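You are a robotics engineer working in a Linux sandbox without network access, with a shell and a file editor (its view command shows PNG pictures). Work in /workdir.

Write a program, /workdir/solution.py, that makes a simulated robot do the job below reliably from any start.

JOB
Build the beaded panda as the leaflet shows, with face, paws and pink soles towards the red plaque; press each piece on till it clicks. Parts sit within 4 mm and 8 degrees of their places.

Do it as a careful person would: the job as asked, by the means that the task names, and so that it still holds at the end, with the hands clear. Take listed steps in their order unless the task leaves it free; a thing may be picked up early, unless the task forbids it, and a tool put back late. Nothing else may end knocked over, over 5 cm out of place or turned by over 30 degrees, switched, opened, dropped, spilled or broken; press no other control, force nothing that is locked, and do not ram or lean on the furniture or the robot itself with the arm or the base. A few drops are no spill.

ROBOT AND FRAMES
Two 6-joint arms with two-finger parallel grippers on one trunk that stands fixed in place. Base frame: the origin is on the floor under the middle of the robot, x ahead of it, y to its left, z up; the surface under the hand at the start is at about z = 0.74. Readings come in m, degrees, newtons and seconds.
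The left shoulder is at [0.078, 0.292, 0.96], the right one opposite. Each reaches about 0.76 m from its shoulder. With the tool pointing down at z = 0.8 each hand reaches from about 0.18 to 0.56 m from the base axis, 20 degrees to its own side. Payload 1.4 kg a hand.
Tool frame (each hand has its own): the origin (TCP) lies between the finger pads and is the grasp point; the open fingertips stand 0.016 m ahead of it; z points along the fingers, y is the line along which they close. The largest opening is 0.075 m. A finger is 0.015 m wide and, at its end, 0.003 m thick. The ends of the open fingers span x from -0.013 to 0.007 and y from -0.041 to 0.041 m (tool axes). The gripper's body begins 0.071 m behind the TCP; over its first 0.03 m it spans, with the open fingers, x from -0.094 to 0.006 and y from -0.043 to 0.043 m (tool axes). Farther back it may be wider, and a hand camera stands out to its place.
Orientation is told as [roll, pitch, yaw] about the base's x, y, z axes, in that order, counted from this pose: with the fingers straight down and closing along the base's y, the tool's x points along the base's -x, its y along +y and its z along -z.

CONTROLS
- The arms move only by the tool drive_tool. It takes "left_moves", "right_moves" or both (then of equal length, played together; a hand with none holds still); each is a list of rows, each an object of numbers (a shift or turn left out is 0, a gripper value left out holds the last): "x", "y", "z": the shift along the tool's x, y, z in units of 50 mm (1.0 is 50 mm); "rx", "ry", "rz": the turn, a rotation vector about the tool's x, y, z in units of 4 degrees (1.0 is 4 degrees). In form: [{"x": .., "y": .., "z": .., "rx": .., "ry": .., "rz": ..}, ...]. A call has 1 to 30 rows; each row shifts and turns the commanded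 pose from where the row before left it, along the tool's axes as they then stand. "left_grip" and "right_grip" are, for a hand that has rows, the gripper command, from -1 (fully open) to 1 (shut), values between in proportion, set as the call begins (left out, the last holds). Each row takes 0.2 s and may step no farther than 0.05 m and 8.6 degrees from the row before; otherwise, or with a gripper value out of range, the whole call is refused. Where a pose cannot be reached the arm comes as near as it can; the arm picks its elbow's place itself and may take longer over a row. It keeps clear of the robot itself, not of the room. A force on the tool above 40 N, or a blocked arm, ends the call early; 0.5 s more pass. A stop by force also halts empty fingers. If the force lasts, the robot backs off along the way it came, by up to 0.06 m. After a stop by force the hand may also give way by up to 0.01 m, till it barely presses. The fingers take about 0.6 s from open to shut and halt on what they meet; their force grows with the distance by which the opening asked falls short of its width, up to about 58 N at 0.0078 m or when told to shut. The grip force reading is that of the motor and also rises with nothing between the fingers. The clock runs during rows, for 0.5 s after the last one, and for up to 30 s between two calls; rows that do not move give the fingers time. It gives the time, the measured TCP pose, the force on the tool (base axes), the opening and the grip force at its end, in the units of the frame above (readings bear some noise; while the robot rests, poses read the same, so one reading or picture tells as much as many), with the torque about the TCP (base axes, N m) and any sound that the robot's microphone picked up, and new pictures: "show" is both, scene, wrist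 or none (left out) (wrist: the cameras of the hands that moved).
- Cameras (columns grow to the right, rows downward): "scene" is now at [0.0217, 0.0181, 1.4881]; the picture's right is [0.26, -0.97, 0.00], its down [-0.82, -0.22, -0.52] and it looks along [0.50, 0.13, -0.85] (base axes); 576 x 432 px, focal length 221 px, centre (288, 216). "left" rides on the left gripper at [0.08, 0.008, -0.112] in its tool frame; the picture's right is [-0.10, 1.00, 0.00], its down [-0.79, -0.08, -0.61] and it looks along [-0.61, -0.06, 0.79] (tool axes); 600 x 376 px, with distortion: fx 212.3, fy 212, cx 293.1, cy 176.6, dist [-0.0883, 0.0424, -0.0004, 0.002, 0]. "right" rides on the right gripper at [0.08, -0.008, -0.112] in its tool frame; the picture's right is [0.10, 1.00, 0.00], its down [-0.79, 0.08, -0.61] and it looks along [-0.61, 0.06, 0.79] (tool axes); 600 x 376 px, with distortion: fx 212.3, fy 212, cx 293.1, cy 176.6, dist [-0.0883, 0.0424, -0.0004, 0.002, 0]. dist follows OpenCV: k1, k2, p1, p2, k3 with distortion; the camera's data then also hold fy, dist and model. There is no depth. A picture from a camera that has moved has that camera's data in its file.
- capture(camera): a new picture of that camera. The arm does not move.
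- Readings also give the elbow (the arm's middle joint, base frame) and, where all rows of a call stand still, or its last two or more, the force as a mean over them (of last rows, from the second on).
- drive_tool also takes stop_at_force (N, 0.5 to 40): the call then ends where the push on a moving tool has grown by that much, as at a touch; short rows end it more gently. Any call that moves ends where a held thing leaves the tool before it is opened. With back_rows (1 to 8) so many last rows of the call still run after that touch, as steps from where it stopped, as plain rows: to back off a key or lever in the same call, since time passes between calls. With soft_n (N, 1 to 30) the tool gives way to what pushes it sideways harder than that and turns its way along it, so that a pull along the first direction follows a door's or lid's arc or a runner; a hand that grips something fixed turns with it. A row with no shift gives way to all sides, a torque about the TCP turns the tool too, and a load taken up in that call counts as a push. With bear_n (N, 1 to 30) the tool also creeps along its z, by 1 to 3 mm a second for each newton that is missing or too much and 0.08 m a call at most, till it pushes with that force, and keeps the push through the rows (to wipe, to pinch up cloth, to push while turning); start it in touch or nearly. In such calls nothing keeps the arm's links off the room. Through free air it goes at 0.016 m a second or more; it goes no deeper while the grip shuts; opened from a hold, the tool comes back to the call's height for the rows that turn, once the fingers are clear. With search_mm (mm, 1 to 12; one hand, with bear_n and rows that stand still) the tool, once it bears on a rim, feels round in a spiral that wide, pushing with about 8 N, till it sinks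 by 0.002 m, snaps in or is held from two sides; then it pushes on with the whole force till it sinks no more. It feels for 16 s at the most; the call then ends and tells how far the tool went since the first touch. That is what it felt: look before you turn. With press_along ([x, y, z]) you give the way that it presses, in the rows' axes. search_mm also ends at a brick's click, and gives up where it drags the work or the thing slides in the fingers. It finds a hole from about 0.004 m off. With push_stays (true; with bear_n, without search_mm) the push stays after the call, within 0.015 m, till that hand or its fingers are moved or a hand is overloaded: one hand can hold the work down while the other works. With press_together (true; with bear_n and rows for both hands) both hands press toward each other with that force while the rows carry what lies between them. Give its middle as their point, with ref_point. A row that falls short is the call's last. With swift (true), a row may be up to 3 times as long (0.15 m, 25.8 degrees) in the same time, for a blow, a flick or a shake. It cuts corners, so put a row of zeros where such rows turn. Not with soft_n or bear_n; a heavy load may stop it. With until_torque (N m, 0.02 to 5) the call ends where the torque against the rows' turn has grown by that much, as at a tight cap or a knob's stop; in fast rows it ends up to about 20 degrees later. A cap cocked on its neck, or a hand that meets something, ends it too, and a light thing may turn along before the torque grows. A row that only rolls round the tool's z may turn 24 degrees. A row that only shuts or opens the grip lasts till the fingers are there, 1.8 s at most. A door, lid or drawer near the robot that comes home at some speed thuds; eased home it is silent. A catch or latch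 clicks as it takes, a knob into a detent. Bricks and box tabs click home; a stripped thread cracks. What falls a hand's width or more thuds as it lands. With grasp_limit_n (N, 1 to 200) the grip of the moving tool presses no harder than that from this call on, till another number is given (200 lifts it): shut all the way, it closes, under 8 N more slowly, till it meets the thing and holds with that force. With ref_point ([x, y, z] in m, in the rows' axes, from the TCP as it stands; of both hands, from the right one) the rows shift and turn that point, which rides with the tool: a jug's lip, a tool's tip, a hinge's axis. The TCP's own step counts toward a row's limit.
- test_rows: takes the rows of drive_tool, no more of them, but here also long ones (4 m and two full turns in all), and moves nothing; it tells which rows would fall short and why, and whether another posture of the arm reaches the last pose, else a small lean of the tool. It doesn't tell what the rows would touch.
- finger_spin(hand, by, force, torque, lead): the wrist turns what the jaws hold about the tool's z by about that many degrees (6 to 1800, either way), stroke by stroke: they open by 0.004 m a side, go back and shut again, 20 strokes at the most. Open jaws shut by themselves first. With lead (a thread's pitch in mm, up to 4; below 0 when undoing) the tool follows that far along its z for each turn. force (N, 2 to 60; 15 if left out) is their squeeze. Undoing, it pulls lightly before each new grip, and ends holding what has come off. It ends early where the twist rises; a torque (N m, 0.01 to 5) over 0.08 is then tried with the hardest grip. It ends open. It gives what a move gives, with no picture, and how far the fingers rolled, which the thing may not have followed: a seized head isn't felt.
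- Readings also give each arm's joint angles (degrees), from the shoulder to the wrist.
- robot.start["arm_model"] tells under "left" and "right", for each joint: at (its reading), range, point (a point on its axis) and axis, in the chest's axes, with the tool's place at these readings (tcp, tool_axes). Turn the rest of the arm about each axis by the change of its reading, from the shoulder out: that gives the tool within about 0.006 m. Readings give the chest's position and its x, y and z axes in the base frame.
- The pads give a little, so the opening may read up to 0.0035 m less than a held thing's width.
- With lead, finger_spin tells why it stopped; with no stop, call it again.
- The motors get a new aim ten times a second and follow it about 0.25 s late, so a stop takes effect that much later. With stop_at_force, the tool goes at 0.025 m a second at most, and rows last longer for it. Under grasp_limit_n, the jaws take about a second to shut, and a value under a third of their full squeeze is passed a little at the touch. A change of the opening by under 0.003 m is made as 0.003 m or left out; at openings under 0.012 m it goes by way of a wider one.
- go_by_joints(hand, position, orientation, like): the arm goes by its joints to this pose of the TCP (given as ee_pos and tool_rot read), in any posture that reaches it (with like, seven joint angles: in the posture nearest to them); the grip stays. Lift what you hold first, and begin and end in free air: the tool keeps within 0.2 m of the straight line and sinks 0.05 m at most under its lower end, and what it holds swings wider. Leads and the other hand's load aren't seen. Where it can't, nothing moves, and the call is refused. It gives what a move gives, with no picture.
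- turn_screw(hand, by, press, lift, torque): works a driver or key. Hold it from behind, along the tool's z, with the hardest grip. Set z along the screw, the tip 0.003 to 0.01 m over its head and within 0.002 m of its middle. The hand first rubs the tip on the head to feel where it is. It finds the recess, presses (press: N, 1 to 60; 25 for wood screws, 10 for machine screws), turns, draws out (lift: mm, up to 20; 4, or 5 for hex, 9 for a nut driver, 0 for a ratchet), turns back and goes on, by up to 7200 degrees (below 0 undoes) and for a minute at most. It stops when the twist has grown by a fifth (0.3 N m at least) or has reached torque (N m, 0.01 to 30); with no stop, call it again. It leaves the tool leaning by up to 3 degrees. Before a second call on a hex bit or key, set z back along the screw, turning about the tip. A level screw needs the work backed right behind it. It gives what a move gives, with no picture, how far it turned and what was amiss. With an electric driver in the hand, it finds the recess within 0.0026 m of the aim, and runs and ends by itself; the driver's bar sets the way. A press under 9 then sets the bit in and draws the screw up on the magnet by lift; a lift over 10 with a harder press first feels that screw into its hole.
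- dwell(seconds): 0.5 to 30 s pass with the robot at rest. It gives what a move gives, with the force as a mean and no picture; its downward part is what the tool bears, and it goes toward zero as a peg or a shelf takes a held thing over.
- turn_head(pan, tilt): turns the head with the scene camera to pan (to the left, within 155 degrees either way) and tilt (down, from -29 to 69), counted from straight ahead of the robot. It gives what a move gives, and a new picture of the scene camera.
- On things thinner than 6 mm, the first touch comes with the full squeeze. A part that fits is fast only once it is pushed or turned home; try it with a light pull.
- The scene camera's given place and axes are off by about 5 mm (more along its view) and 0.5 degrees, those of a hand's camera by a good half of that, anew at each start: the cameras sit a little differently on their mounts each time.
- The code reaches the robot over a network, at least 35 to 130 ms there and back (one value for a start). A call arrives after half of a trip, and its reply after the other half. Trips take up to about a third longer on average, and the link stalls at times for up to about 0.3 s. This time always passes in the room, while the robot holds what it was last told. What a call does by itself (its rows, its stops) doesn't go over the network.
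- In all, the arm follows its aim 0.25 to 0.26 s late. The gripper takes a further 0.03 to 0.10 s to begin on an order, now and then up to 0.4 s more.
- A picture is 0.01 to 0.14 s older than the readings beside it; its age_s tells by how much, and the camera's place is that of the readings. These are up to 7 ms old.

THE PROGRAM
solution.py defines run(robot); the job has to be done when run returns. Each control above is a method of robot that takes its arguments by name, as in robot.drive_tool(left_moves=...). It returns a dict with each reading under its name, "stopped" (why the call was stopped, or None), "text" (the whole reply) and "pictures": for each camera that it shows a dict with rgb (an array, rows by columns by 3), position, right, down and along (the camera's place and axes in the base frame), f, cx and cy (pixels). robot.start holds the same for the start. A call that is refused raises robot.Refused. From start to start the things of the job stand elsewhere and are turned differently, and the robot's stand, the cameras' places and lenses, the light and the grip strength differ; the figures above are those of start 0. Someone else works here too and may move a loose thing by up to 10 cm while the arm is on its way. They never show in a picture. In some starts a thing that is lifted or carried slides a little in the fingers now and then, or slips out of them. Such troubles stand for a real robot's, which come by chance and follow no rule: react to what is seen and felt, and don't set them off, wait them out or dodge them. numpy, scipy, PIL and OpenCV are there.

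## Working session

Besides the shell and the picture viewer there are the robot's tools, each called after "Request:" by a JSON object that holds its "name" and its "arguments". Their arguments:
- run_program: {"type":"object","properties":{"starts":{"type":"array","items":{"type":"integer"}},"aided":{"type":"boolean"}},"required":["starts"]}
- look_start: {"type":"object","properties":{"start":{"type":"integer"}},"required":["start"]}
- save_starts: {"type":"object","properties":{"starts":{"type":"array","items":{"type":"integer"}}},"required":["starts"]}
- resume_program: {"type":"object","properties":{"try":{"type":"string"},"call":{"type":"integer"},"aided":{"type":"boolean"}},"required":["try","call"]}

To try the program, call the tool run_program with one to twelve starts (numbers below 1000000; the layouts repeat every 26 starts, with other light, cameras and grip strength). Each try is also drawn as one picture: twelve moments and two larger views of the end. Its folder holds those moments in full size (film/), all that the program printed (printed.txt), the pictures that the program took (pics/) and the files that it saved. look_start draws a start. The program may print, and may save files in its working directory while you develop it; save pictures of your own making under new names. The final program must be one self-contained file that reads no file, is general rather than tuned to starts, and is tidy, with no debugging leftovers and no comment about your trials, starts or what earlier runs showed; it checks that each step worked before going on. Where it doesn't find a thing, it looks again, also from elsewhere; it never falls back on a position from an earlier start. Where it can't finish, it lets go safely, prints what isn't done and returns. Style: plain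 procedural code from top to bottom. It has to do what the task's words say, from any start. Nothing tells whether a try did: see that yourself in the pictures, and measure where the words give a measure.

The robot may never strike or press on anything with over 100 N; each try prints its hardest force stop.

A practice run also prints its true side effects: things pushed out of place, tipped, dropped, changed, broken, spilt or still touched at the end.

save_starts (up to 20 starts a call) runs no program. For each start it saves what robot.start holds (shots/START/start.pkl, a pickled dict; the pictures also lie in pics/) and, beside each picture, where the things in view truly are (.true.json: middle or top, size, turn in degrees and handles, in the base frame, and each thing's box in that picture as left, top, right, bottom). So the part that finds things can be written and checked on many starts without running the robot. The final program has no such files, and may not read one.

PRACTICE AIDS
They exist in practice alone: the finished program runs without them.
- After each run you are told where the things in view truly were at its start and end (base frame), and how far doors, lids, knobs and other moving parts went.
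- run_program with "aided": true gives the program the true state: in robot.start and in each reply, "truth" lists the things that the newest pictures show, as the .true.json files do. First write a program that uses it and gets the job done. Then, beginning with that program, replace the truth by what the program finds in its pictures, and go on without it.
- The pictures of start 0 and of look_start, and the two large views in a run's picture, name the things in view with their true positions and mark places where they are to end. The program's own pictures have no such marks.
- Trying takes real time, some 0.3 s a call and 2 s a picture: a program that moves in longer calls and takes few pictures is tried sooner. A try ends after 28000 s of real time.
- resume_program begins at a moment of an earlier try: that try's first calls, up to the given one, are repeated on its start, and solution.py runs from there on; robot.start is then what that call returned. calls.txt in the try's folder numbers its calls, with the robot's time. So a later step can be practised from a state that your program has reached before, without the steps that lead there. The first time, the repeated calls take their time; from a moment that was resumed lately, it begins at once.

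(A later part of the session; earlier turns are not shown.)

Request:
{"name": "run_program", "arguments": {"starts": [38,39,40,41,42,43,44,45,46,47,48,49], "aided": true}}

```text
start 38: the program ran to its end; ended at 1836 s after 1267 calls; force stops 0; side effects: panda foot1 is still touched; picture: runs/030_start38/film.png
truly, at the start (base frame, m): panda plinth middle [0.535, 0.13, 0.757], turned -90.0 degrees; panda body middle [0.427, 0.258, 0.769], turned 74.0 degrees; panda shoulder yoke middle [0.546, -0.03, 0.753], turned 65.0 degrees; panda head middle [0.635, 0.269, 0.765], turned -146.0 degrees; panda ear middle [0.339, 0.091, 0.749], turned -38.0 degrees; panda foot middle [0.409, 0.077, 0.751], turned -109.0 degrees; panda ear middle [0.642, -0.039, 0.749], turned -139.0 degrees; panda foot middle [0.35, 0.141, 0.751], turned -31.0 degrees; panda tail middle [0.42, 0.159, 0.749], turned -172.0 degrees; bamboo stalk middle [0.408, -0.054, 0.808], turned -68.0 degrees; bamboo sprig middle [0.526, -0.149, 0.753], turned 165.0 degrees; stalk holder middle [0.408, -0.054, 0.755], turned -68.0 degrees
truly, at the end (base frame, m): panda plinth middle [0.538, 0.13, 0.757], turned -30.0 degrees; panda body middle [0.529, 0.138, 0.791], turned 43.0 degrees; panda shoulder yoke middle [0.546, -0.03, 0.753], turned 65.0 degrees; panda head middle [0.635, 0.269, 0.765], turned -146.0 degrees; panda ear middle [0.339, 0.091, 0.749], turned -38.0 degrees; panda foot middle [0.49, 0.115, 0.773], turned -26.0 degrees; panda ear middle [0.642, -0.039, 0.749], turned -139.0 degrees; panda foot middle [0.221, 0.48, 0.989], turned -134.0 degrees; panda tail middle [0.443, 0.217, 0.749], turned -172.0 degrees; bamboo stalk middle [0.408, -0.054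, 0.808], turned -68.0 degrees; bamboo sprig middle [0.526, -0.149, 0.753], turned 165.0 degrees
the foot does not go on
stopped in row 7 (left hand): the held thing left the tool; the commanded pose is now the measured one
stopped in row 9 (left hand): the arm was blocked (hand on something outside); the commanded pose is now the measured one
the foot does not go on
the foot does not go on
stopped in row 8 (left hand): the arm was blocked; the commanded pose is now the measured one
stopped in row 8 (left hand): the arm was blocked; the commanded pose is now the measured one
no room to put a part down
no room to put a part down
no room to put a part down
no room to put a part down
no room to put a part down
no room to put a part down
no room to put a part down
no room to put a part down
no room to put a part down
no room to put a part down
no room to put a part down
no room to put a part down
no room to put a part down
no room to put a part down
no room to put a part down
no room to put a part down
no room to put a part down
no room to put a part down
no room to put a part down
no room to put a part down
no room to put a part down
no room to put a part down
no room to put a part down
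no room to put a part down
no room to put a part down
Not done: foot, tail, yoke, head, ear, stalk, sprig

start 39: the program ran to its end; ended at 2537 s after 1658 calls; force stops 0; side effects: none; picture: runs/030_start39/film.png
truly, at the start (base frame, m): panda plinth middle [0.59, 0.099, 0.757], turned -175.0 degrees; panda body middle [0.405, 0.197, 0.769], turned -140.0 degrees; panda shoulder yoke middle [0.305, 0.13, 0.753], turned -167.0 degrees; panda head middle [0.446, 0.1, 0.765], turned -85.0 degrees; panda ear middle [0.579, -0.197, 0.749], turned -111.0 degrees; panda foot middle [0.524, -0.064, 0.751], turned -74.0 degrees; panda ear middle [0.45, -0.192, 0.749], turned 42.0 degrees; panda foot middle [0.42, -0.14, 0.751], turned -41.0 degrees; panda tail middle [0.556, 0.266, 0.749], turned -91.0 degrees; bamboo stalk middle [0.613, -0.128, 0.808], turned -81.0 degrees; bamboo sprig middle [0.366, -0.04, 0.753], turned -160.0 degrees
truly, at the end (base frame, m): panda plinth middle [0.529, -0.019, 0.757], turned -165.0 degrees; panda body middle [0.541, -0.018, 0.791], turned 113.0 degrees; panda shoulder yoke middle [0.539, -0.01, 0.826], turned -164.0 degrees; panda head middle [0.541, -0.015, 0.857], turned -165.0 degrees; panda ear middle [0.557, -0.013, 0.883], turned 173.0 degrees; panda foot middle [0.553, 0.025, 0.773], turned -163.0 degrees; panda ear middle [0.526, -0.022, 0.884], turned -80.0 degrees; panda foot middle [0.51, 0.014, 0.773], turned -167.0 degrees; panda tail middle [0.551, -0.057, 0.771], turned 58.0 degrees; bamboo stalk middle [0.477, -0.02, 0.824], turned 30.0 degrees; bamboo sprig middle [0.482, -0.025, 0.891], turned -44.0 degrees
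the yoke has slid in the fingers
the yoke does not go on
stopped in row 13 (left hand): the arm was blocked; the commanded pose is now the measured one
the head is not where it seemed to be
stopped in row 13 (left hand): the arm was blocked; the commanded pose is now the measured one
The panda is built.

start 40: the program ran to its end; ended at 1268 s after 864 calls; force stops 0; side effects: panda foot0 is still touched; picture: runs/030_start40/film.png
truly, at the start (base frame, m): panda plinth middle [0.452, 0.019, 0.757], turned -135.0 degrees; panda body middle [0.536, 0.284, 0.769], turned 81.0 degrees; panda shoulder yoke middle [0.359, -0.261, 0.753], turned -1.0 degrees; panda head middle [0.424, 0.272, 0.765], turned -53.0 degrees; panda ear middle [0.626, 0.149, 0.749], turned -80.0 degrees; panda foot middle [0.249, -0.034, 0.751], turned 17.0 degrees; panda ear middle [0.595, -0.013, 0.749], turned 63.0 degrees; panda foot middle [0.329, -0.11, 0.751], turned -140.0 degrees; panda tail middle [0.521, -0.121, 0.749], turned -135.0 degrees; bamboo stalk middle [0.408, -0.171, 0.808], turned -71.0 degrees; bamboo sprig middle [0.299, 0.032, 0.753], turned -80.0 degrees; stalk holder middle [0.408, -0.171, 0.755], turned -71.0 degrees
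truly, at the end (base frame, m): panda plinth middle [0.452, 0.019, 0.757], turned -135.0 degrees; panda body middle [0.461, 0.026, 0.791], turned -53.0 degrees; panda shoulder yoke middle [0.359, -0.261, 0.753], turned -1.0 degrees; panda head middle [0.424, 0.272, 0.765], turned -53.0 degrees; panda ear middle [0.626, 0.149, 0.749], turned -80.0 degrees; panda foot middle [0.22, 0.477, 0.991], turned 93.0 degrees; panda ear middle [0.595, -0.013, 0.749], turned 63.0 degrees; panda foot middle [0.418, 0.038, 0.773], turned -135.0 degrees; panda tail middle [0.521, -0.121, 0.749], turned -135.0 degrees; bamboo stalk middle [0.408, -0.171, 0.808], turned -71.0 degrees; bamboo sprig middle [0.299, 0.032, 0.753], turned -80.0 degrees; stalk holder middle [0.408, -0.171, 0.755], turned -71.0 degrees
stopped in row 6 (left hand): the held thing left the tool; the commanded pose is now the measured one
the foot does not go on
the foot does not go on
the foot does not go on
no room to put a part down
no room to put a part down
no room to put a part down
no room to put a part down
no room to put a part down
no room to put a part down
no room to put a part down
no room to put a part down
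no room to put a part down
no room to put a part down
no room to put a part down
no room to put a part down
no room to put a part down
no room to put a part down
no room to put a part down
no room to put a part down
no room to put a part down
no room to put a part down
no room to put a part down
no room to put a part down
no room to put a part down
no room to put a part down
no room to put a part down
no room to put a part down
no room to put a part down
no room to put a part down
no room to put a part down
no room to put a part down
Not done: foot, tail, yoke, head, ear, stalk, sprig

start 41: the program ran to its end; ended at 1318 s after 845 calls; force stops 0; side effects: none; picture: runs/030_start41/film.png
truly, at the start (base frame, m): panda plinth middle [0.53, 0.176, 0.757], turned -58.0 degrees; panda body middle [0.664, 0.29, 0.769], turned -83.0 degrees; panda shoulder yoke middle [0.471, -0.081, 0.753], turned 103.0 degrees; panda head middle [0.375, 0.324, 0.765], turned 113.0 degrees; panda ear middle [0.407, 0.073, 0.749], turned 165.0 degrees; panda foot middle [0.365, 0.219, 0.751], turned -88.0 degrees; panda ear middle [0.415, 0.019, 0.749], turned -50.0 degrees; panda foot middle [0.614, 0.391, 0.751], turned -48.0 degrees; panda tail middle [0.582, 0.05, 0.749], turned 99.0 degrees; bamboo stalk middle [0.56, -0.092, 0.808], turned -103.0 degrees; bamboo sprig middle [0.407, -0.171, 0.753], turned 132.0 degrees
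truly, at the end (base frame, m): panda plinth middle [0.526, 0.175, 0.757], turned -60.0 degrees; panda body middle [0.522, 0.187, 0.791], turned -143.0 degrees; panda shoulder yoke middle [0.514, 0.182, 0.826], turned -60.0 degrees; panda head middle [0.52, 0.185, 0.857], turned -60.0 degrees; panda ear middle [0.514, 0.201, 0.883], turned 103.0 degrees; panda foot middle [0.477, 0.187, 0.773], turned -64.0 degrees; panda ear middle [0.53, 0.172, 0.883], turned -112.0 degrees; panda foot middle [0.499, 0.148, 0.773], turned -62.0 degrees; bamboo stalk middle [0.54, 0.126, 0.824], turned -17.0 degrees; bamboo sprig middle [0.533, 0.126, 0.891], turned -178.0 degrees
The panda is built.

start 42: the program ran to its end; ended at 1649 s after 1082 calls; force stops 0; side effects: none; picture: runs/030_start42/film.png
truly, at the start (base frame, m): panda plinth middle [0.445, 0.01, 0.757], turned -13.0 degrees; panda body middle [0.608, -0.042, 0.769], turned 153.0 degrees; panda shoulder yoke middle [0.351, -0.12, 0.753], turned -173.0 degrees; panda head middle [0.507, -0.161, 0.765], turned 72.0 degrees; panda ear middle [0.454, -0.271, 0.749], turned -119.0 degrees; panda foot middle [0.57, 0.189, 0.751], turned 130.0 degrees; panda ear middle [0.644, -0.142, 0.749], turned -103.0 degrees; panda foot middle [0.431, 0.225, 0.751], turned -143.0 degrees; panda tail middle [0.454, 0.169, 0.749], turned 67.0 degrees; bamboo stalk middle [0.332, -0.222, 0.808], turned -69.0 degrees; bamboo sprig middle [0.583, -0.295, 0.753], turned 37.0 degrees; stalk holder middle [0.332, -0.222, 0.755], turned -69.0 degrees
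truly, at the end (base frame, m): panda plinth middle [0.445, 0.008, 0.757], turned -12.0 degrees; panda body middle [0.433, 0.012, 0.791], turned 142.0 degrees; panda shoulder yoke middle [0.432, 0.004, 0.826], turned -11.0 degrees; panda head middle [0.433, 0.01, 0.857], turned -12.0 degrees; panda ear middle [0.418, 0.016, 0.884], turned -130.0 degrees; panda foot middle [0.447, -0.03, 0.773], turned -17.0 degrees; panda ear middle [0.45, 0.009, 0.883], turned -114.0 degrees; panda foot middle [0.404, -0.021, 0.773], turned -13.0 degrees; panda tail middle [0.441, 0.052, 0.771], turned 55.0 degrees; bamboo stalk middle [0.491, -0.014, 0.824], turned -102.0 degrees; bamboo sprig middle [0.498, -0.015, 0.891], turned -12.0 degrees; stalk holder middle [0.332, -0.222, 0.755], turned -69.0 degrees
stopped in row 27 (left hand): the held thing left the tool; the commanded pose is now the measured one
the foot is not where it seemed to be
the yoke does not go on
The panda is built.

start 43: the program ran to its end; ended at 1127 s after 753 calls; force stops 0; side effects: none; picture: runs/030_start43/film.png
truly, at the start (base frame, m): panda plinth middle [0.509, 0.159, 0.757], turned 3.0 degrees; panda body middle [0.281, 0.019, 0.769], turned 158.0 degrees; panda shoulder yoke middle [0.457, -0.009, 0.753], turned -23.0 degrees; panda head middle [0.586, 0.285, 0.765], turned 171.0 degrees; panda foot middle [0.287, 0.285, 0.751], turned -178.0 degrees; panda ear middle [0.421, -0.146, 0.749], turned 173.0 degrees; panda foot middle [0.371, -0.008, 0.751], turned -124.0 degrees; panda tail middle [0.374, 0.139, 0.749], turned 45.0 degrees; bamboo stalk middle [0.367, -0.078, 0.808], turned -115.0 degrees; bamboo sprig middle [0.587, -0.035, 0.753],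 turned 72.0 degrees; stalk holder middle [0.367, -0.078, 0.755], turned -115.0 degrees; sample sign middle [0.665, 0.348, 0.757], turned -84.0 degrees
truly, at the end (base frame, m): panda plinth middle [0.509, 0.159, 0.757], turned 3.0 degrees; panda body middle [0.497, 0.161, 0.791], turned 161.0 degrees; panda shoulder yoke middle [0.498, 0.152, 0.826], turned 4.0 degrees; panda head middle [0.498, 0.158, 0.857], turned 6.0 degrees; panda ear middle [0.514, 0.163, 0.883], turned -151.0 degrees; panda foot middle [0.521, 0.123, 0.773], turned 2.0 degrees; panda ear middle [0.481, 0.159, 0.884], turned 176.0 degrees; panda foot middle [0.477, 0.121, 0.773], turned 1.0 degrees; bamboo stalk middle [0.56, 0.15, 0.824], turned -162.0 degrees; bamboo sprig middle [0.567, 0.151, 0.891], turned 3.0 degrees
the body has been moved
The panda is built.

start 44: the program ran to its end; ended at 1238 s after 779 calls; force stops 0; side effects: none; picture: runs/030_start44/film.png
truly, at the start (base frame, m): panda plinth middle [0.475, 0.261, 0.757], turned 25.0 degrees; panda body middle [0.451, 0.39, 0.769], turned 176.0 degrees; panda shoulder yoke middle [0.274, 0.096, 0.753], turned -82.0 degrees; panda head middle [0.269, 0.2, 0.765], turned -170.0 degrees; panda ear middle [0.531, 0.102, 0.749], turned 150.0 degrees; panda foot middle [0.337, 0.248, 0.751], turned 20.0 degrees; panda ear middle [0.449, -0.098, 0.749], turned 109.0 degrees; panda foot middle [0.389, 0.438, 0.751], turned -176.0 degrees; panda tail middle [0.337, 0.138, 0.749], turned -121.0 degrees; bamboo stalk middle [0.409, 0.08, 0.808], turned -65.0 degrees; bamboo sprig middle [0.203, 0.016, 0.753], turned 6.0 degrees; stalk holder middle [0.409, 0.08, 0.755], turned -65.0 degrees
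truly, at the end (base frame, m): panda plinth middle [0.475, 0.261, 0.757], turned 25.0 degrees; panda body middle [0.463, 0.258, 0.791], turned -159.0 degrees; panda shoulder yoke middle [0.466, 0.25, 0.826], turned 24.0 degrees; panda head middle [0.464, 0.255, 0.857], turned 27.0 degrees; panda ear middle [0.478, 0.266, 0.883], turned 174.0 degrees; panda foot middle [0.499, 0.232, 0.773], turned 27.0 degrees; panda ear middle [0.448, 0.251, 0.884], turned 133.0 degrees; panda foot middle [0.459, 0.213, 0.773], turned 22.0 degrees; panda tail middle [0.446, 0.294, 0.771], turned -97.0 degrees; bamboo stalk middle [0.525, 0.271, 0.824], turned -65.0 degrees; bamboo sprig middle [0.531, 0.274, 0.891], turned 25.0 degrees; sample sign middle [0.615, 0.498, 0.757], turned -84.0 degrees
the head is not where it seemed to be
no clear way for the left hand
no clear way for the left hand
The panda is built.

start 45: the program ran to its end; ended at 1539 s after 998 calls; force stops 0; side effects: none; picture: runs/030_start45/film.png
truly, at the start (base frame, m): panda plinth middle [0.404, 0.217, 0.757], turned -87.0 degrees; panda body middle [0.547, 0.267, 0.769], turned -173.0 degrees; panda shoulder yoke middle [0.308, 0.042, 0.753], turned -77.0 degrees; panda head middle [0.509, 0.04, 0.765], turned -91.0 degrees; panda ear middle [0.285, 0.137, 0.749], turned -115.0 degrees; panda foot middle [0.474, 0.36, 0.751], turned -109.0 degrees; panda ear middle [0.437, 0.002, 0.749], turned 41.0 degrees; panda foot middle [0.367, 0.108, 0.751], turned 108.0 degrees; panda tail middle [0.518, 0.137, 0.749], turned -89.0 degrees; bamboo stalk middle [0.43, -0.092, 0.808], turned -69.0 degrees; bamboo sprig middle [0.217, 0.067, 0.753], turned -166.0 degrees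; sample sign middle [0.615, 0.448, 0.757], turned -84.0 degrees; stalk holder middle [0.43, -0.092, 0.755], turned -69.0 degrees; sample figure middle [0.721, 0.455, 0.822], turned -82.0 degrees
truly, at the end (base frame, m): panda plinth middle [0.405, 0.217, 0.757], turned -87.0 degrees; panda body middle [0.406, 0.229, 0.791], turned 101.0 degrees; panda shoulder yoke middle [0.397, 0.228, 0.826], turned -87.0 degrees; panda head middle [0.403, 0.228, 0.857], turned -87.0 degrees; panda ear middle [0.405, 0.244, 0.884], turned 158.0 degrees; panda foot middle [0.368, 0.205, 0.773], turned -89.0 degrees; panda ear middle [0.407, 0.211, 0.883], turned -46.0 degrees; panda foot middle [0.366, 0.249, 0.773], turned -85.0 degrees; bamboo stalk middle [0.395, 0.166, 0.824], turned -132.0 degrees; bamboo sprig middle [0.401, 0.169, 0.891], turned 29.0 degrees
the sprig does not go on
The panda is built.

start 46: the program ran to its end; ended at 1210 s after 754 calls; force stops 0; side effects: none; picture: runs/030_start46/film.png
truly, at the start (base frame, m): panda plinth middle [0.379, 0.159, 0.757], turned 170.0 degrees; panda body middle [0.406, 0.297, 0.769], turned -123.0 degrees; panda shoulder yoke middle [0.226, 0.197, 0.753], turned -69.0 degrees; panda head middle [0.25, 0.282, 0.765], turned -4.0 degrees; panda ear middle [0.486, 0.29, 0.749], turned 155.0 degrees; panda foot middle [0.26, 0.058, 0.751], turned 162.0 degrees; panda ear middle [0.507, -0.061, 0.749], turned -26.0 degrees; panda foot middle [0.521, 0.069, 0.751], turned -149.0 degrees; panda tail middle [0.494, 0.231, 0.749], turned 167.0 degrees; bamboo stalk middle [0.463, -0.154, 0.808], turned -107.0 degrees; bamboo sprig middle [0.381, -0.005, 0.753], turned 74.0 degrees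; stalk holder middle [0.463, -0.154, 0.755], turned -107.0 degrees; sample sign middle [0.615, 0.398, 0.757], turned -84.0 degrees; leaflet middle [0.677, 0.041, 0.873], turned -87.0 degrees; sample figure middle [0.721, 0.405, 0.822], turned -82.0 degrees
truly, at the end (base frame, m): panda plinth middle [0.378, 0.156, 0.757], turned 171.0 degrees; panda body middle [0.389, 0.152, 0.791], turned 48.0 degrees; panda shoulder yoke middle [0.391, 0.161, 0.826], turned 170.0 degrees; panda head middle [0.39, 0.155, 0.857], turned 171.0 degrees; panda ear middle [0.405, 0.15, 0.884], turned -34.0 degrees; panda foot middle [0.374, 0.194, 0.773], turned 171.0 degrees; panda ear middle [0.373, 0.156, 0.883], turned 55.0 degrees; panda tail middle [0.383, 0.112, 0.771], turned -23.0 degrees; bamboo stalk middle [0.439, -0.045, 0.802], turned -73.0 degrees; bamboo sprig middle [0.381, -0.005, 0.753], turned 74.0 degrees
stopped in row 17 (right hand): the held thing left the tool; the commanded pose is now the measured one
no stalk in sight
no stalk in sight
no stalk in sight
no stalk in sight
no stalk in sight
no stalk in sight
no stalk in sight
no stalk in sight
no stalk in sight
no stalk in sight
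no stalk in sight
no stalk in sight
no stalk in sight
no stalk in sight
no stalk in sight
no stalk in sight
no stalk in sight
no stalk in sight
no stalk in sight
no stalk in sight
no stalk in sight
no stalk in sight
no stalk in sight
no stalk in sight
no stalk in sight
no stalk in sight
no stalk in sight
no stalk in sight
no stalk in sight
Not done: stalk, sprig

start 47: the program ran to its end; ended at 1333 s after 891 calls; force stops 0; side effects: none; picture: runs/030_start47/film.png
truly, at the start (base frame, m): panda plinth middle [0.5, 0.091, 0.757], turned -16.0 degrees; panda body middle [0.576, 0.297, 0.769], turned -126.0 degrees; panda shoulder yoke middle [0.437, -0.238, 0.753], turned 148.0 degrees; panda head middle [0.347, 0.049, 0.765], turned -166.0 degrees; panda ear middle [0.626, 0.106, 0.749], turned -120.0 degrees; panda foot middle [0.408, 0.227, 0.751], turned 78.0 degrees; panda ear middle [0.39, -0.143, 0.749], turned -54.0 degrees; panda foot middle [0.6, 0.196, 0.751], turned 93.0 degrees; panda tail middle [0.494, -0.16, 0.749], turned 31.0 degrees; bamboo stalk middle [0.626, -0.113, 0.808], turned -67.0 degrees; bamboo sprig middle [0.457, -0.092, 0.753], turned -171.0 degrees; stalk holder middle [0.626, -0.113, 0.755], turned -67.0 degrees
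truly, at the end (base frame, m): panda plinth middle [0.5, 0.091, 0.757], turned -16.0 degrees; panda body middle [0.489, 0.096, 0.791], turned -143.0 degrees; panda shoulder yoke middle [0.486, 0.088, 0.826], turned -16.0 degrees; panda head middle [0.488, 0.094, 0.857], turned -17.0 degrees; panda ear middle [0.504, 0.092, 0.884], turned -122.0 degrees; panda foot middle [0.457, 0.065, 0.773], turned -15.0 degrees; panda ear middle [0.472, 0.102, 0.883], turned -70.0 degrees; panda foot middle [0.499, 0.053, 0.773], turned -16.0 degrees; panda tail middle [0.5, 0.135, 0.771], turned 0.0 degrees; bamboo stalk middle [0.544, 0.066, 0.824], turned -76.0 degrees; bamboo sprig middle [0.543, 0.072, 0.891], turned 105.0 degrees
The panda is built.

start 48: the program ran to its end; ended at 1781 s after 1120 calls; force stops 0; side effects: none; picture: runs/030_start48/film.png
truly, at the start (base frame, m): panda plinth middle [0.347, 0.135, 0.757], turned 96.0 degrees; panda body middle [0.615, 0.366, 0.769], turned -18.0 degrees; panda shoulder yoke middle [0.436, -0.05, 0.753], turned 177.0 degrees; panda head middle [0.571, 0.161, 0.765], turned 124.0 degrees; panda ear middle [0.477, -0.114, 0.749], turned 78.0 degrees; panda foot middle [0.467, 0.024, 0.751], turned 59.0 degrees; panda ear middle [0.644, 0.125, 0.749], turned 74.0 degrees; panda foot middle [0.574, -0.236, 0.751], turned -38.0 degrees; panda tail middle [0.47, 0.146, 0.749], turned -86.0 degrees; bamboo stalk middle [0.52, -0.039, 0.808], turned -80.0 degrees; bamboo sprig middle [0.604, 0.049, 0.753], turned 86.0 degrees; stalk holder middle [0.52, -0.039, 0.755], turned -80.0 degrees
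truly, at the end (base frame, m): panda plinth middle [0.386, 0.115, 0.757], turned 37.0 degrees; panda body middle [0.375, 0.11, 0.791], turned -10.0 degrees; panda shoulder yoke middle [0.38, 0.103, 0.826], turned 37.0 degrees; panda head middle [0.377, 0.108, 0.857], turned 35.0 degrees; panda ear middle [0.362, 0.101, 0.884], turned 110.0 degrees; panda foot middle [0.416, 0.092, 0.773], turned 38.0 degrees; panda ear middle [0.389, 0.12, 0.883], turned 112.0 degrees; panda foot middle [0.381, 0.065, 0.773], turned 35.0 degrees; panda tail middle [0.351, 0.142, 0.771], turned -50.0 degrees; bamboo stalk middle [0.433, 0.136, 0.824], turned -143.0 degrees; bamboo sprig middle [0.439, 0.14, 0.891], turned 37.0 degrees
the body is not where it seemed to be
no way to move the tail
no way to move the tail
no way to move the tail
the tail is not where it seemed to be
no clear way for the right hand
The panda is built.

start 49: the program ran to its end; ended at 1413 s after 929 calls; force stops 1, the hardest at 40 N; side effects: none; picture: runs/030_start49/film.png
truly, at the start (base frame, m): panda plinth middle [0.479, 0.185, 0.757], turned -165.0 degrees; panda body middle [0.334, 0.085, 0.769], turned -42.0 degrees; panda shoulder yoke middle [0.326, -0.118, 0.753], turned -77.0 degrees; panda head middle [0.358, 0.426, 0.765], turned -128.0 degrees; panda ear middle [0.254, 0.117, 0.749], turned 54.0 degrees; panda foot middle [0.426, 0.021, 0.751], turned -151.0 degrees; panda ear middle [0.516, 0.063, 0.749], turned 39.0 degrees; panda foot middle [0.43, -0.068, 0.751], turned -70.0 degrees; panda tail middle [0.613, 0.166, 0.749], turned -49.0 degrees; bamboo stalk middle [0.518, -0.068, 0.808], turned -125.0 degrees; bamboo sprig middle [0.505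, -0.19, 0.753], turned -138.0 degrees; stalk holder middle [0.518, -0.068, 0.755], turned -125.0 degrees; sample sign middle [0.665, 0.448, 0.757], turned -84.0 degrees; leaflet middle [0.773, 0.133, 0.873], turned -98.0 degrees
truly, at the end (base frame, m): panda plinth middle [0.479, 0.186, 0.757], turned -164.0 degrees; panda body middle [0.491, 0.187, 0.791], turned 153.0 degrees; panda shoulder yoke middle [0.489, 0.196, 0.826], turned -165.0 degrees; panda head middle [0.491, 0.19, 0.857], turned -165.0 degrees; panda ear middle [0.476, 0.183, 0.884], turned -158.0 degrees; panda ear middle [0.508, 0.192, 0.883], turned -156.0 degrees; panda foot middle [0.459, 0.219, 0.773], turned -168.0 degrees; panda tail middle [0.502, 0.148, 0.771], turned 130.0 degrees; bamboo stalk middle [0.427, 0.184, 0.824], turned -14.0 degrees; bamboo sprig middle [0.432, 0.179, 0.891], turned -44.0 degrees
the foot does not go on
stopped in row 4 (left hand): the force on the tool passed its limit at 40 N (the readings are from after the stop); the commanded pose is now the measured one
The panda is built.
```

```bash
cd /workdir; for s in 38 39 40 41 42 43 44 45 46 47 48 49; do echo $s $(grep RESULT runs/030_start$s/out.txt); done; grep -n "PRINT\|located\|PRESSED\|put down\|load " runs/030_start38/out.txt | cut -c1-230 | head -60
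```

```text
38 1731.3 RESULT FAIL body 0.5/0 foot 1.0/4 BAD foot 44.1/4 BAD tail 117.0/-0 BAD yoke 179.7/95 BAD head 191.7/-116 BAD ear 227.0/-0 BAD ear 236.5/-0 BAD stalk 223.4/-0 BAD sprig 283.9/-45
39 2532.8 RESULT ok body 0.2/-0 foot 1.8/2 foot 1.2/-2 tail 1.7/-0 yoke 0.7/1 head 0.8/0 ear 0.7/-0 ear 1.9/-0 stalk 0.7/0 sprig 1.1/1
40 1150.3 RESULT FAIL body 0.9/0 BAD foot 44.6/0 foot 0.8/0 tail unseen BAD yoke 305.6/134 BAD head 266.2/82 BAD ear 187.5/-0 BAD ear 199.2/-0 BAD stalk 164.6/-0 BAD sprig 182.0/55
41 1313.3 RESULT ok body 0.7/0 foot 1.8/-4 foot 1.1/-2 tail unseen yoke 0.6/0 head 0.5/0 ear 0.8/0 ear 0.5/-0 stalk 0.8/-0 sprig 1.1/2
42 1643.7 RESULT ok body 0.8/-0 foot 1.1/-1 foot 1.3/-5 tail 2.1/-0 yoke 0.5/1 head 0.8/0 ear 1.0/-0 ear 0.4/-0 stalk 1.1/0 sprig 1.5/0
43 1121.9 RESULT ok body 0.6/0 foot 1.7/-2 foot 1.4/-1 tail 1.3/0 yoke 0.7/1 head 1.1/3 ear 1.2/0 ear 1.8/0 stalk 1.4/0 sprig 2.2/0
44 1232.5 RESULT ok body 0.4/0 foot 1.5/-3 foot 1.7/2 tail 1.9/0 yoke 0.9/-1 head 1.0/2 ear 0.6/-0 ear 1.3/0 stalk 1.0/0 sprig 1.1/0
45 1533.7 RESULT ok body 0.4/0 foot 0.7/2 foot 0.4/-2 tail unseen yoke 1.2/0 head 1.6/0 ear 2.5/-0 ear 1.2/0 stalk 0.5/-0 sprig 0.9/-4
46 1053.0 RESULT FAIL body 0.6/0 BAD foot 43.9/0 foot 1.1/0 tail 1.3/0 yoke 0.7/-1 head 0.9/0 ear 1.5/0 ear 1.3/-0 BAD stalk 247.7/0 BAD sprig 238.1/23
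47 1328.1 RESULT ok body 0.2/-0 foot 1.2/1 foot 1.3/0 tail 1.7/-0 yoke 0.8/0 head 0.8/-1 ear 1.3/-0 ear 1.9/0 stalk 1.4/-0 sprig 1.0/1
48 1776.5 RESULT ok body 0.7/0 foot 1.1/-2 foot 1.6/1 tail 1.4/0 yoke 0.7/0 head 1.0/-2 ear 1.9/0 ear 0.5/0 stalk 1.5/0 sprig 1.4/0
49 1406.9 RESULT FAIL body 0.4/-0 BAD foot 44.1/-4 foot 0.8/-4 tail 1.2/0 yoke 0.7/-1 head 1.0/-1 ear 0.6/0 ear 1.8/0 stalk 0.8/-0 sprig 1.2/0
8:  80.0 located left body [438.5 255.1 740.3] yaw -0.0 doubt [0.6 0.7 1.1 0.4 0.4 0.8] [(0.97, 1), (1.0, 0)] TRUE-est [-11.5   2.9  -0.3] yaw 0.0 tilt 0
14: 100.4    load body w 53.3 shift(tool) [ 0.8  0.1 -0.2] turn(tool) [-0.1  0.1  0. ] match 0.84 n 55 TRUE-est [-7.9  5.   0.6] yaw 0.2 tilt 1
25: 126.3 PRESSED ON [-12.   2.  22.] yaw 0.0
36: 242.5 located left foot [417.4  71.3 740.5] yaw -109.6 doubt [0.6 0.9 0.9 0.4 0.4 1.5] [(1.0, 2), (1.0, 1), (1.0, 1), (0.94, 1)] TRUE-est [-8.4  5.7 -0.5] yaw 0.6 tilt 0
42: 261.8    load foot w 22.3 shift(tool) [-0.5 -0.  -0.1] turn(tool) [-0.3 -0.  -0.8] match 0.89 n 19 TRUE-est [-8.5  6.  -0.7] yaw 0.2 tilt 0
65: 354.9 PRINT the foot does not go on
69: 399.9 put down [419.  43. 740.] yaw 165.0
72: 438.1 located left foot [419.4  44.5 740.6] yaw 164.2 doubt [0.6 0.8 1.1 0.4 0.4 1.4] [(0.97, 1), (1.0, 2), (1.0, 0), (1.0, 2)] TRUE-est [-8.4  5.5 -0.6] yaw -0.2 tilt 0
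78: 458.4    load foot w 22.3 shift(tool) [-0.8  0.6 -0. ] turn(tool) [2.  0.1 3.3] match 1.00 n 19 TRUE-est [-7.9  7.5 -1.5] yaw 4.3 tilt 0
88: 490.1 PRESSED ON [-34. -38.  22.] yaw 0.0
92: 537.6 located left foot [359.  136.8 740.9] yaw -32.7 doubt [0.5 0.8 0.9 0.4 0.4 1.4] [(1.0, 1), (1.0, 1), (1.0, 1), (1.0, 1)] TRUE-est [-9.   4.2 -0.9] yaw 1.7 tilt 0
98: 558.0    load foot w 22.3 shift(tool) [-0.3 -0.6 -0.1] turn(tool) [-2.6  0.3 -4.3] match 0.89 n 18 TRUE-est [-10.1   4.3  -1.6] yaw -4.0 tilt 0
100: 561.1 PRINT stopped in row 7 (left hand): the held thing left the tool; the commanded pose is now the measured one
109: 661.8 located left foot [443.3 103.  741.1] yaw -22.5 doubt [0.7 1.  1.1 0.4 0.4 1.7] [(0.92, 0), (1.0, 1), (0.96, 1)] TRUE-est [-8.3  4.  -6.1] yaw -171.5 tilt 109
115: 683.1    load foot w 22.7 shift(tool) [-0.7 -0.2 -0. ] turn(tool) [-2.   0.3 -3.4] match 1.00 n 19 TRUE-est [-9.8  2.3 -6. ] yaw -172.0 tilt 105
118: 707.2 put down [ 399. -185.  740.] yaw -150.0
122: 763.4 located left foot [ 402.  -186.6  742.2] yaw -155.5 doubt [0.7 1.2 1.1 0.4 0.4 1.5] [(0.97, 0), (0.97, 2), (0.88, 1), (1.0, 4)] TRUE-est [-8.   9.6 -7.2] yaw -171.5 tilt 109
128: 784.4    load foot w 22.0 shift(tool) [-2.8  0.4 -0.1] turn(tool) [1.7 0.2 2.8] match 1.00 n 18 TRUE-est [-6.2 11.6 -8.3] yaw -164.3 tilt 106
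152: 879.3 PRINT stopped in row 9 (left hand): the arm was blocked (hand on something outside); the commanded pose is now the measured one
156: 926.6 put down [419.  43. 740.] yaw 150.0
159: 965.4 located left foot [418.3  45.9 741. ] yaw 150.4 doubt [0.6 1.1 1.1 0.4 0.4 1.7] [(0.97, 1), (1.0, 3), (0.94, 1)] TRUE-est [-7.3  8.1 -6. ] yaw -170.4 tilt 109
165: 986.0    load foot w 22.3 shift(tool) [-1.6 -0.2 -0. ] turn(tool) [-0.9  0.3 -1.5] match 1.00 n 18 TRUE-est [-6.5  9.5 -6. ] yaw -174.2 tilt 109
188:1082.1 PRINT the foot does not go on
192:1127.9 put down [419.  43. 740.] yaw 165.0
195:1166.9 located left foot [421.6  45.4 740.4] yaw 164.6 doubt [0.5 0.8 1.1 0.4 0.4 1.6] [(0.95, 1), (1.0, 1), (1.0, 1), (0.94, 1)] TRUE-est [-8.6  7.6 -5.4] yaw -172.6 tilt 109
201:1189.3    load foot w 22.3 shift(tool) [-1.5  0.4  0. ] turn(tool) [1.8 0.1 3.1] match 1.00 n 19 TRUE-est [-8.1  8.2 -6.4] yaw -166.5 tilt 107
224:1288.6 PRINT the foot does not go on
228:1337.0 put down [419.  43. 740.] yaw 150.0
231:1376.9 located left foot [421.   44.8 741.6] yaw 153.0 doubt [0.6 0.9 1.  0.4 0.4 1.6] [(0.97, 2), (1.0, 2), (0.97, 0)] TRUE-est [-8.   6.2 -6.6] yaw -171.0 tilt 109
237:1398.2    load foot w 22.0 shift(tool) [-1.4  0.   0.1] turn(tool) [-0.3  0.3 -0.5] match 1.00 n 18 TRUE-est [-8.5  7.5 -6.9] yaw -170.0 tilt 107
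263:1495.8 PRINT stopped in row 8 (left hand): the arm was blocked; the commanded pose is now the measured one
267:1540.2 put down [419.  43. 740.] yaw 165.0
275:1635.0 located left foot [418.8  43.  741.7] yaw 166.8 doubt [0.6 0.9 0.9 0.3 0.4 1.6] [(0.94, 0), (0.89, 3), (0.94, 2), (0.96, 0)] TRUE-est [-8.8  9.  -6.7] yaw -172.8 tilt 109
281:1655.3    load foot w 20.9 shift(tool) [-2.3  0.9 -0. ] turn(tool) [2.3 0.2 4. ] match 1.00 n 16 TRUE-est [-8.3 10.3 -4.4] yaw -77.6 tilt 90
299:1716.4 PRINT stopped in row 8 (left hand): the arm was blocked; the commanded pose is now the measured one
301:1731.3 PRINT no room to put a part down
303:1731.3 PRINT no room to put a part down
305:1731.3 PRINT no room to put a part down
307:1731.3 PRINT no room to put a part down
309:1731.3 PRINT no room to put a part down
311:1731.3 PRINT no room to put a part down
313:1731.3 PRINT no room to put a part down
315:1731.3 PRINT no room to put a part down
317:1731.3 PRINT no room to put a part down
319:1731.3 PRINT no room to put a part down
321:1731.3 PRINT no room to put a part down
323:1731.3 PRINT no room to put a part down
325:1731.3 PRINT no room to put a part down
327:1731.3 PRINT no room to put a part down
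329:1731.3 PRINT no room to put a part down
331:1731.3 PRINT no room to put a part down
333:1731.3 PRINT no room to put a part down
335:1731.3 PRINT no room to put a part down
337:1731.3 PRINT no room to put a part down
339:1731.3 PRINT no room to put a part down
341:1731.3 PRINT no room to put a part down
343:1731.3 PRINT no room to put a part down
345:1731.3 PRINT no room to put a part down
347:1731.3 PRINT no room to put a part down
349:1731.3 PRINT no room to put a part down
```

```bash
cd /workdir && sed -n 42,66p runs/030_start38/out.txt | cut -c1-200; echo; grep -n "PRINT" runs/030_start49/out.txt runs/030_start45/out.txt runs/030_start42/out.txt runs/030_start39/out.txt | cut -c1-150
```

```text
 261.8    load foot w 22.3 shift(tool) [-0.5 -0.  -0.1] turn(tool) [-0.3 -0.  -0.8] match 0.89 n 19 TRUE-est [-8.5  6.  -0.7] yaw 0.2 tilt 0
 268.7    update plinth [547.9 122.9 739.7] yaw -30.5 vs track [0.6 0.3 0.6] match 0.80 n 116 strain 3 TRUE-est [-9.9  6.1  0.3] yaw 0.5 tilt 0
 274.1    sink to 18.0 True off [ 0.5  1.3 17.4] F [-2.2, 0.8, 0.1]
 275.7    update plinth [547.6 122.7 739.8] yaw -30.5 vs track [ 0.2 -0.1  0.5] match 0.80 n 92 strain 1 TRUE-est [-9.6  6.3  0.2] yaw 0.5 tilt 0
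 276.7    sink to 12.0 True off [-0.4 -1.  11.2] F [-1.0, 1.4, -0.6]
 281.6    sink to -2.0 False off [2.2 0.1 8.7] F [1.0, -0.9, -0.9]
 284.1    update plinth [547.8 122.7 740.1] yaw -30.5 vs track [ 0.3 -0.2  0.6] match 0.76 n 84 strain 1 TRUE-est [-9.8  6.3 -0.1] yaw 0.5 tilt 0
 289.2    sink to -2.0 False off [ 0.5 -0.1  7.2] F [-0.6, -0.7, 0.3]
 292.5    update plinth [547.4 122.2 739.9] yaw -30.5 vs track [-0.1 -0.6  0.3] match 0.78 n 87 strain 0 TRUE-est [-9.4  6.8  0.1] yaw 0.5 tilt 0
 299.2    sink to -2.0 False off [ 1.9 -0.6  8.7] F [2.9, -1.4, 2.7]
 302.6    update plinth [547.7 122.6 740.1] yaw -30.5 vs track [ 0.1 -0.3  0.5] match 0.79 n 80 strain 1 TRUE-est [-9.7  6.4 -0.1] yaw 0.5 tilt 0
 308.5    sink to -2.0 False off [ 0.  -1.1  5.5] F [-1.2, 1.6, 0.3]
 311.0    update plinth [547.6 122.6 740.2] yaw -30.5 vs track [ 0.  -0.3  0.5] match 0.75 n 83 strain 1 TRUE-est [-9.6  6.4 -0.2] yaw 0.5 tilt 0
 317.9    sink to -2.0 False off [ 0.4 -0.4  7.4] F [-0.4, 0.7, 5.1]
 320.6    update plinth [547.4 121.8 740.1] yaw -30.5 vs track [-0.2 -1.   0.4] match 0.76 n 84 strain 1 TRUE-est [-9.4  7.2 -0.1] yaw 0.5 tilt 0
 328.1    sink to -2.0 False off [0.3 0.  7.2] F [0.5, -1.1, 3.0]
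 330.6    update plinth [547.6 122.9 740. ] yaw -30.5 vs track [-0.   0.   0.3] match 0.77 n 88 strain 1 TRUE-est [-9.6  6.1  0. ] yaw 0.5 tilt 0
 336.0    sink to -2.0 False off [ 0.7 -0.3  8.5] F [1.0, -0.5, 2.1]
 338.4    update plinth [547.7 122.4 740.1] yaw -30.5 vs track [ 0.  -0.6  0.4] match 0.80 n 79 strain 0 TRUE-est [-9.7  6.6 -0.1] yaw 0.5 tilt 0
 343.8    sink to -2.0 False off [ 1.5 -0.4  7.8] F [-0.9, -0.2, 1.1]
 346.3    update plinth [547.8 123.  740. ] yaw -30.5 vs track [0.1 0.  0.3] match 0.74 n 86 strain 1 TRUE-est [-9.8  6.   0. ] yaw 0.5 tilt 0
 352.4    sink to -2.0 False off [ 0.  -0.6  7.7] F [-3.3, 1.1, 0.0]
 354.9    update plinth [547.4 121.1 740. ] yaw -30.7 vs track [-0.3 -1.8  0.3] match 0.74 n 82 strain 2 TRUE-est [-9.4  7.9  0. ] yaw 0.7 tilt 0
 354.9 PRINT the foot does not go on
 368.0 survey base [546.7 122.6 740. ] yaw -30.0 yoke(544,-32)0.76 head(645,259)0.76 sprig(539,-156)0.76 stalk(415,-60)0.55 tail(429,153)0.77 ear(346,85)0.68 foot(358,136)0.60 ear(649,-46)0.59 head(72

runs/030_start49/out.txt:86: 434.3 PRINT the foot does not go on
runs/030_start49/out.txt:175: 892.8 PRINT stopped in row 4 (left hand): the force on the tool passed its limit at 40 N (the readings are from after th
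runs/030_start49/out.txt:265:1406.9 PRINT The panda is built.
runs/030_start45/out.txt:258:1370.6 PRINT the sprig does not go on
runs/030_start45/out.txt:283:1533.7 PRINT The panda is built.
runs/030_start42/out.txt:37: 221.5 PRINT stopped in row 27 (left hand): the held thing left the tool; the commanded pose is now the measured one
runs/030_start42/out.txt:79: 526.1 PRINT the foot is not where it seemed to be
runs/030_start42/out.txt:165: 976.6 PRINT the yoke does not go on
runs/030_start42/out.txt:301:1643.7 PRINT The panda is built.
runs/030_start39/out.txt:219:1385.5 PRINT the yoke has slid in the fingers
runs/030_start39/out.txt:263:1569.9 PRINT the yoke does not go on
runs/030_start39/out.txt:312:1829.8 PRINT stopped in row 13 (left hand): the arm was blocked; the commanded pose is now the measured one
runs/030_start39/out.txt:319:1905.6 PRINT the head is not where it seemed to be
runs/030_start39/out.txt:340:1995.7 PRINT stopped in row 13 (left hand): the arm was blocked; the commanded pose is now the measured one
runs/030_start39/out.txt:449:2532.8 PRINT The panda is built.
```

```bash
cd /workdir && c(){ sed -n $2p runs/030_start$1/out.txt | grep -v "update plinth" | cut -c1-170; echo; }; c 49 58,86; c 49 160,176; c 45 230,258; c 42 138,165; c 39 212,220;  c 39 238,263
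```

```text
 337.0    sink to 18.0 True off [ 1.  -1.5 18.3] F [2.5, 0.0, -0.3]
 339.6    sink to 12.0 True off [ 1.  -0.6 13.9] F [-0.5, 0.4, -0.4]
 348.6    sink to -2.0 True off [ 0.9 -1.4  0.9] F [2.4, 1.7, 3.1]
 350.3       press moved [-0.5  0.8 -0.9] [ 0.2  0.2 -0.3] part z -0.0 F [0.1, -0.4, 3.2] False
 351.9       press moved [-2.4  1.1 -2.7] [ 0.5  0.6 -0.4] part z -1.8 F [-0.4, 0.2, 10.2] False
 353.7       press moved [-2.4 -0.1 -3.5] [ 0.   0.6 -0.1] part z -2.7 F [1.2, 0.0, 9.3] False
 355.9       press moved [-2.7  1.7 -3.4] [ 0.1  0.8 -0.3] part z -2.6 F [-1.7, -1.3, 10.1] False
 358.9       press moved [-2.5  0.9 -3.7] [ 0.6  1.3 -0.5] part z -2.9 F [0.1, -0.3, 8.3] False
 362.3       press moved [-2.7  1.2 -3.7] [ 0.3  1.  -0.2] part z -2.9 F [0.1, 0.0, 8.9] False
 371.1    sink to -2.0 False off [ 0.4 -0.8 11.5] F [-0.9, 0.0, 1.2]
 381.1    sink to -2.0 False off [1.1 1.  7.2] F [0.3, -0.1, -0.1]
 388.5    sink to -2.0 False off [1.7 0.3 6.8] F [-3.8, 0.7, 3.8]
 396.1    sink to -2.0 False off [1.7 0.4 9.6] F [-1.9, -0.6, 0.8]
 405.4    sink to -2.0 False off [-0.3 -0.1  6. ] F [-1.6, 1.4, 4.9]
 414.1    sink to -2.0 False off [1.4 0.2 7.4] F [0.0, -0.2, 1.7]
 423.3    sink to -2.0 False off [0.4 0.6 7. ] F [-1.7, -0.1, 1.9]
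 431.8    sink to -2.0 False off [ 1.2 -0.5  7. ] F [-0.3, -0.1, 1.7]
 434.3 PRINT the foot does not go on

 846.3 plan head left 0.0 (-12, 2, 91.7) grasp [90. 10.] [-12.    2.   91.7] yaw 0.0
 851.7    update head [363.1 425.3 737.9] yaw -129.6 vs track [ 0.3  0.2 -0.4] match 0.77 n 66 strain 1 TRUE-est [-3.3 -0.7  2.1] yaw 1.6 tilt 0
 855.9    sink to 16.0 True off [-0.4 -0.4 16. ] F [-1.0, -0.7, -1.2]
 856.7    update head [363.3 424.8 738.2] yaw -129.5 vs track [ 0.4 -0.3 -0.3] match 0.73 n 83 strain 1 TRUE-est [-3.5 -0.2  1.8] yaw 1.5 tilt 0
 858.9    sink to 0.0 True off [1.  0.1 0.4] F [0.0, 0.5, 0.1]
 866.7    load head w 52.1 shift(tool) [0.  0.  0.1] turn(tool) [-0.3  0.3 -0.9] match 0.82 n 55 TRUE-est [-3.2 -0.1  1. ] yaw 0.7 tilt 1
 876.6    sink to 18.0 True off [ 0.6 -0.4 18. ] F [-0.5, 0.3, 0.8]
 878.4    sink to 12.0 True off [ 0.1 -0.2 11.4] F [-0.3, 0.0, 0.2]
 881.7    sink to -2.0 False off [0.4 0.7 6.7] F [-1.4, 0.1, 4.4]
 883.3       press moved [-0.9 -1.3 -0.2] [0.1 0.1 0.1] part z 6.6 F [0.1, 0.9, 4.9] False
 884.9       press moved [-1.4 -1.7 -2.2] [0.3 0.2 0. ] part z 4.5 F [1.3, 0.1, 10.2] False
 886.6       press moved [-1.4 -1.2 -4.9] [ 0.7  0.2 -0.1] part z 1.9 F [1.9, -0.5, 14.7] False
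 887.9    send left 5 ['heard: snap', 'stopped in row 4 (left hand): the force on the tool passed its limit at 40 N (the readings are from after the stop); the commanded 
 892.8 PRINT stopped in row 4 (left hand): the force on the tool passed its limit at 40 N (the readings are from after the stop); the commanded pose is now the measured o
 900.3 survey base [478.1 181.8 740. ] yaw -165.0 stalk(515,-68)0.63 sprig(506,-184)0.74 ear(253,114)0.61 ear(513,61)0.56 head(660,-42)0.26

1271.4    sink to 18.0 True off [ 0.4 -0.6 17.8] F [0.4, 0.3, 0.5]
1273.7    sink to 12.0 True off [ 1.   1.3 12.5] F [0.1, 0.4, 1.0]
1281.8    sink to -2.0 False off [1.  0.3 3.1] F [-0.1, -1.2, 3.5]
1283.4       press moved [-1.3 -1.8 -0.2] [ 0.  -0.1  0.5] part z 2.9 F [0.7, -0.2, 5.3] False
1285.0       press moved [-2.3 -2.4 -3. ] [ 0.2 -0.5  0.8] part z 0.1 F [0.2, 0.3, 10.7] False
1286.6       press moved [-2.3 -2.1 -4.4] [ 0.5 -0.5  1.1] part z -1.3 F [1.1, -0.3, 15.6] False
1288.4       press moved [-2.3 -2.2 -4.5] [ 0.2 -0.4  1.1] part z -1.4 F [1.2, 0.5, 14.7] False
1290.6       press moved [-2.2 -1.9 -4.5] [ 0.4 -0.4  1.2] part z -1.4 F [-0.1, 0.2, 14.2] False
1293.6       press moved [-2.6 -2.  -4.5] [ 0.4 -0.5  1.2] part z -1.4 F [0.0, 0.1, 14.3] False
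1303.3    sink to -2.0 False off [ 1.4 -0.2  4.4] F [1.8, -1.3, 1.4]
1314.2    sink to -2.0 False off [ 0.4 -1.2  3.9] F [-0.7, -1.2, 3.4]
1325.3    sink to -2.0 False off [0.2 0.6 3.7] F [-1.2, -1.0, 4.8]
1334.1    sink to -2.0 False off [-0.3 -0.5  8.8] F [0.1, 1.4, 0.7]
1342.8    sink to -2.0 False off [ 0.2 -0.1  8.2] F [-1.9, -0.3, 4.4]
1350.8    sink to -2.0 False off [ 0.7 -0.1  8.3] F [-0.2, -0.5, 1.8]
1359.5    sink to -2.0 False off [0.7 0.7 8.4] F [0.2, -2.0, 3.9]
1368.2    sink to -2.0 False off [ 0.2 -0.7  9.3] F [0.1, 2.0, 1.6]
1370.6 PRINT the sprig does not go on

 864.5    update yoke [400.1 173.6 741. ] yaw 165.0 vs track [0.3 0.9 0.4] match 1.00 n 71 strain 2 TRUE-est [-8.1  0.2 -1. ] yaw 1.0 tilt 0
 868.6    sink to 16.0 True off [ 0.1  0.6 16.1] F [-0.1, 0.2, 1.0]
 870.2    update yoke [399.5 173.2 740.8] yaw 165.0 vs track [-0.2  0.5  0.2] match 0.94 n 77 strain 1 TRUE-est [-7.6  0.6 -0.8] yaw 1.0 tilt 0
 872.3    sink to 0.0 True off [-1.   0.4 -0.3] F [-0.3, -0.2, 0.0]
 880.5    load yoke w 47.9 shift(tool) [-0.1 -0.1  0.1] turn(tool) [-0.4  0.3 -0.5] match 0.92 n 48 TRUE-est [-7.8  1.2 -1.2] yaw 0.4 tilt 0
 894.9    sink to 18.0 True off [ 1.3 -1.4 19.9] F [0.2, 0.4, 0.1]
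 897.0    sink to 12.0 True off [-0.6  0.2 11.9] F [0.1, -0.4, -0.4]
 902.5    sink to -2.0 False off [ 1.3 -0.4  8.7] F [1.1, 0.0, 3.0]
 910.8    sink to -2.0 False off [ 0.1 -0.5  9.4] F [0.8, -0.4, 1.5]
 918.2    sink to -2.0 False off [ 1.1 -1.   9.5] F [-0.2, 0.2, 0.3]
 927.4    sink to -2.0 False off [ 0.4 -0.3  8.6] F [0.0, -0.4, 4.8]
 936.7    sink to -2.0 False off [-0.6 -0.7  8.7] F [-0.7, 0.3, 2.4]
 944.3    sink to -2.0 False off [ 0.6 -1.2  9.1] F [0.9, -0.4, 0.6]
 954.7    sink to -2.0 False off [-0.2 -0.2  8.2] F [-1.5, 1.0, 2.5]
 963.4    sink to -2.0 False off [0.2 1.4 9. ] F [1.1, 1.7, 1.4]
 974.0    sink to -2.0 False off [-0.5 -0.5  7.1] F [-1.2, 0.0, 1.0]
 976.6 PRINT the yoke does not go on

1385.5    load yoke w 47.9 shift(tool) [0.7 0.  0.9] turn(tool) [-0.   0.1 -0.2] match 0.39 n 57 TRUE-est [-11.1  22.6 -19.7] yaw 1.4 tilt 12
1385.5    load yoke w 47.9 shift(tool) [3.9 0.1 3.6] turn(tool) [ 0.8 -0.6  1.3] match 0.62 n 68 TRUE-est [-11.   21.9 -11.7] yaw 3.1 tilt 12
1385.5    load yoke w 47.9 shift(tool) [ 1.3 -0.   1.3] turn(tool) [ 0.7 -3.7  0.7] match 0.66 n 76 TRUE-est [-11.   22.4 -11.1] yaw 2.6 tilt 12
1385.5    load yoke w 47.9 shift(tool) [-1.4 -0.1 -1.2] turn(tool) [ 0.8 -4.2  1. ] match 0.71 n 75 TRUE-est [-10.9  22.9 -10.7] yaw 2.9 tilt 12
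1385.5    load yoke w 47.9 shift(tool) [-1.9  0.1 -2.6] turn(tool) [ 0.5 -0.1  0.9] match 0.44 n 72 TRUE-est [-11.   22.4  -8.1] yaw 2.6 tilt 12
1385.5    load yoke w 47.9 shift(tool) [-1.   0.2 -1.5] turn(tool) [0.5 2.7 0.8] match 0.33 n 75 TRUE-est [-11.   22.4  -2.7] yaw 2.5 tilt 12
1385.5    load yoke w 47.9 shift(tool) [-0.2  0.1 -0.4] turn(tool) [0.3 1.4 0.6] match 0.23 n 82 TRUE-est [-11.   22.5   2.6] yaw 2.2 tilt 12
1385.5 PRINT the yoke has slid in the fingers
1400.8 survey base [543.2 -37.8 740. ] yaw -165.0 head(459,83)0.77 stalk(628,-150)0.63 sprig(382,-54)0.74 ear(458,-212)0.68 ear(592,-220)0.66 tail(741,175)0.27

1488.5    load yoke w 49.8 shift(tool) [-4.1 -0.2 -5.1] turn(tool) [-0.1  3.3  0.5] match 0.86 n 69 TRUE-est [-12.9  14.4  -0.4] yaw 0.6 tilt 2
1488.5    load yoke w 49.8 shift(tool) [0.3 0.1 0.3] turn(tool) [0.3 0.2 0.5] match 0.07 n 81 TRUE-est [-13.1  14.6  10.6] yaw 0.8 tilt 2
1488.5    load yoke w 49.8 shift(tool) [-0.3 -0.1 -0.3] turn(tool) [ 0.  -0.1 -0. ] match 0.08 n 88 TRUE-est [-13.   14.6  13.7] yaw 0.2 tilt 2
1497.0    sink to 18.0 True off [-0.1 -0.5 21. ] F [0.3, 0.5, 0.5]
1499.4    sink to 12.0 True off [ 0.1 -0.8 11.2] F [-0.1, 0.1, 0.0]
1502.5    sink to -2.0 False off [1.5 1.3 9. ] F [2.5, -0.6, 2.6]
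1509.7    sink to -2.0 False off [ 0.5 -1.4  9.3] F [-4.2, 1.5, 0.8]
1517.0    sink to -2.0 False off [ 1.1 -0.2  7.8] F [-3.4, 2.6, 0.1]
1524.8    sink to -2.0 False off [ 0.  -0.3  9.4] F [0.4, -0.1, 3.0]
1534.5    sink to -2.0 False off [ 0.1 -0.7  9. ] F [-1.9, 0.2, 0.0]
1540.1    sink to -2.0 False off [1.5 0.7 9.3] F [-3.3, 2.5, 1.2]
1548.7    sink to -2.0 False off [-3.   0.6  8.8] F [-2.6, 1.4, 1.7]
1557.1    sink to -2.0 False off [0.2 1.4 9.7] F [-0.8, 2.2, 3.5]
1567.7    sink to -2.0 False off [ 0.3 -1.   7.5] F [-0.2, 0.2, 1.8]
1569.9 PRINT the yoke does not go on
```

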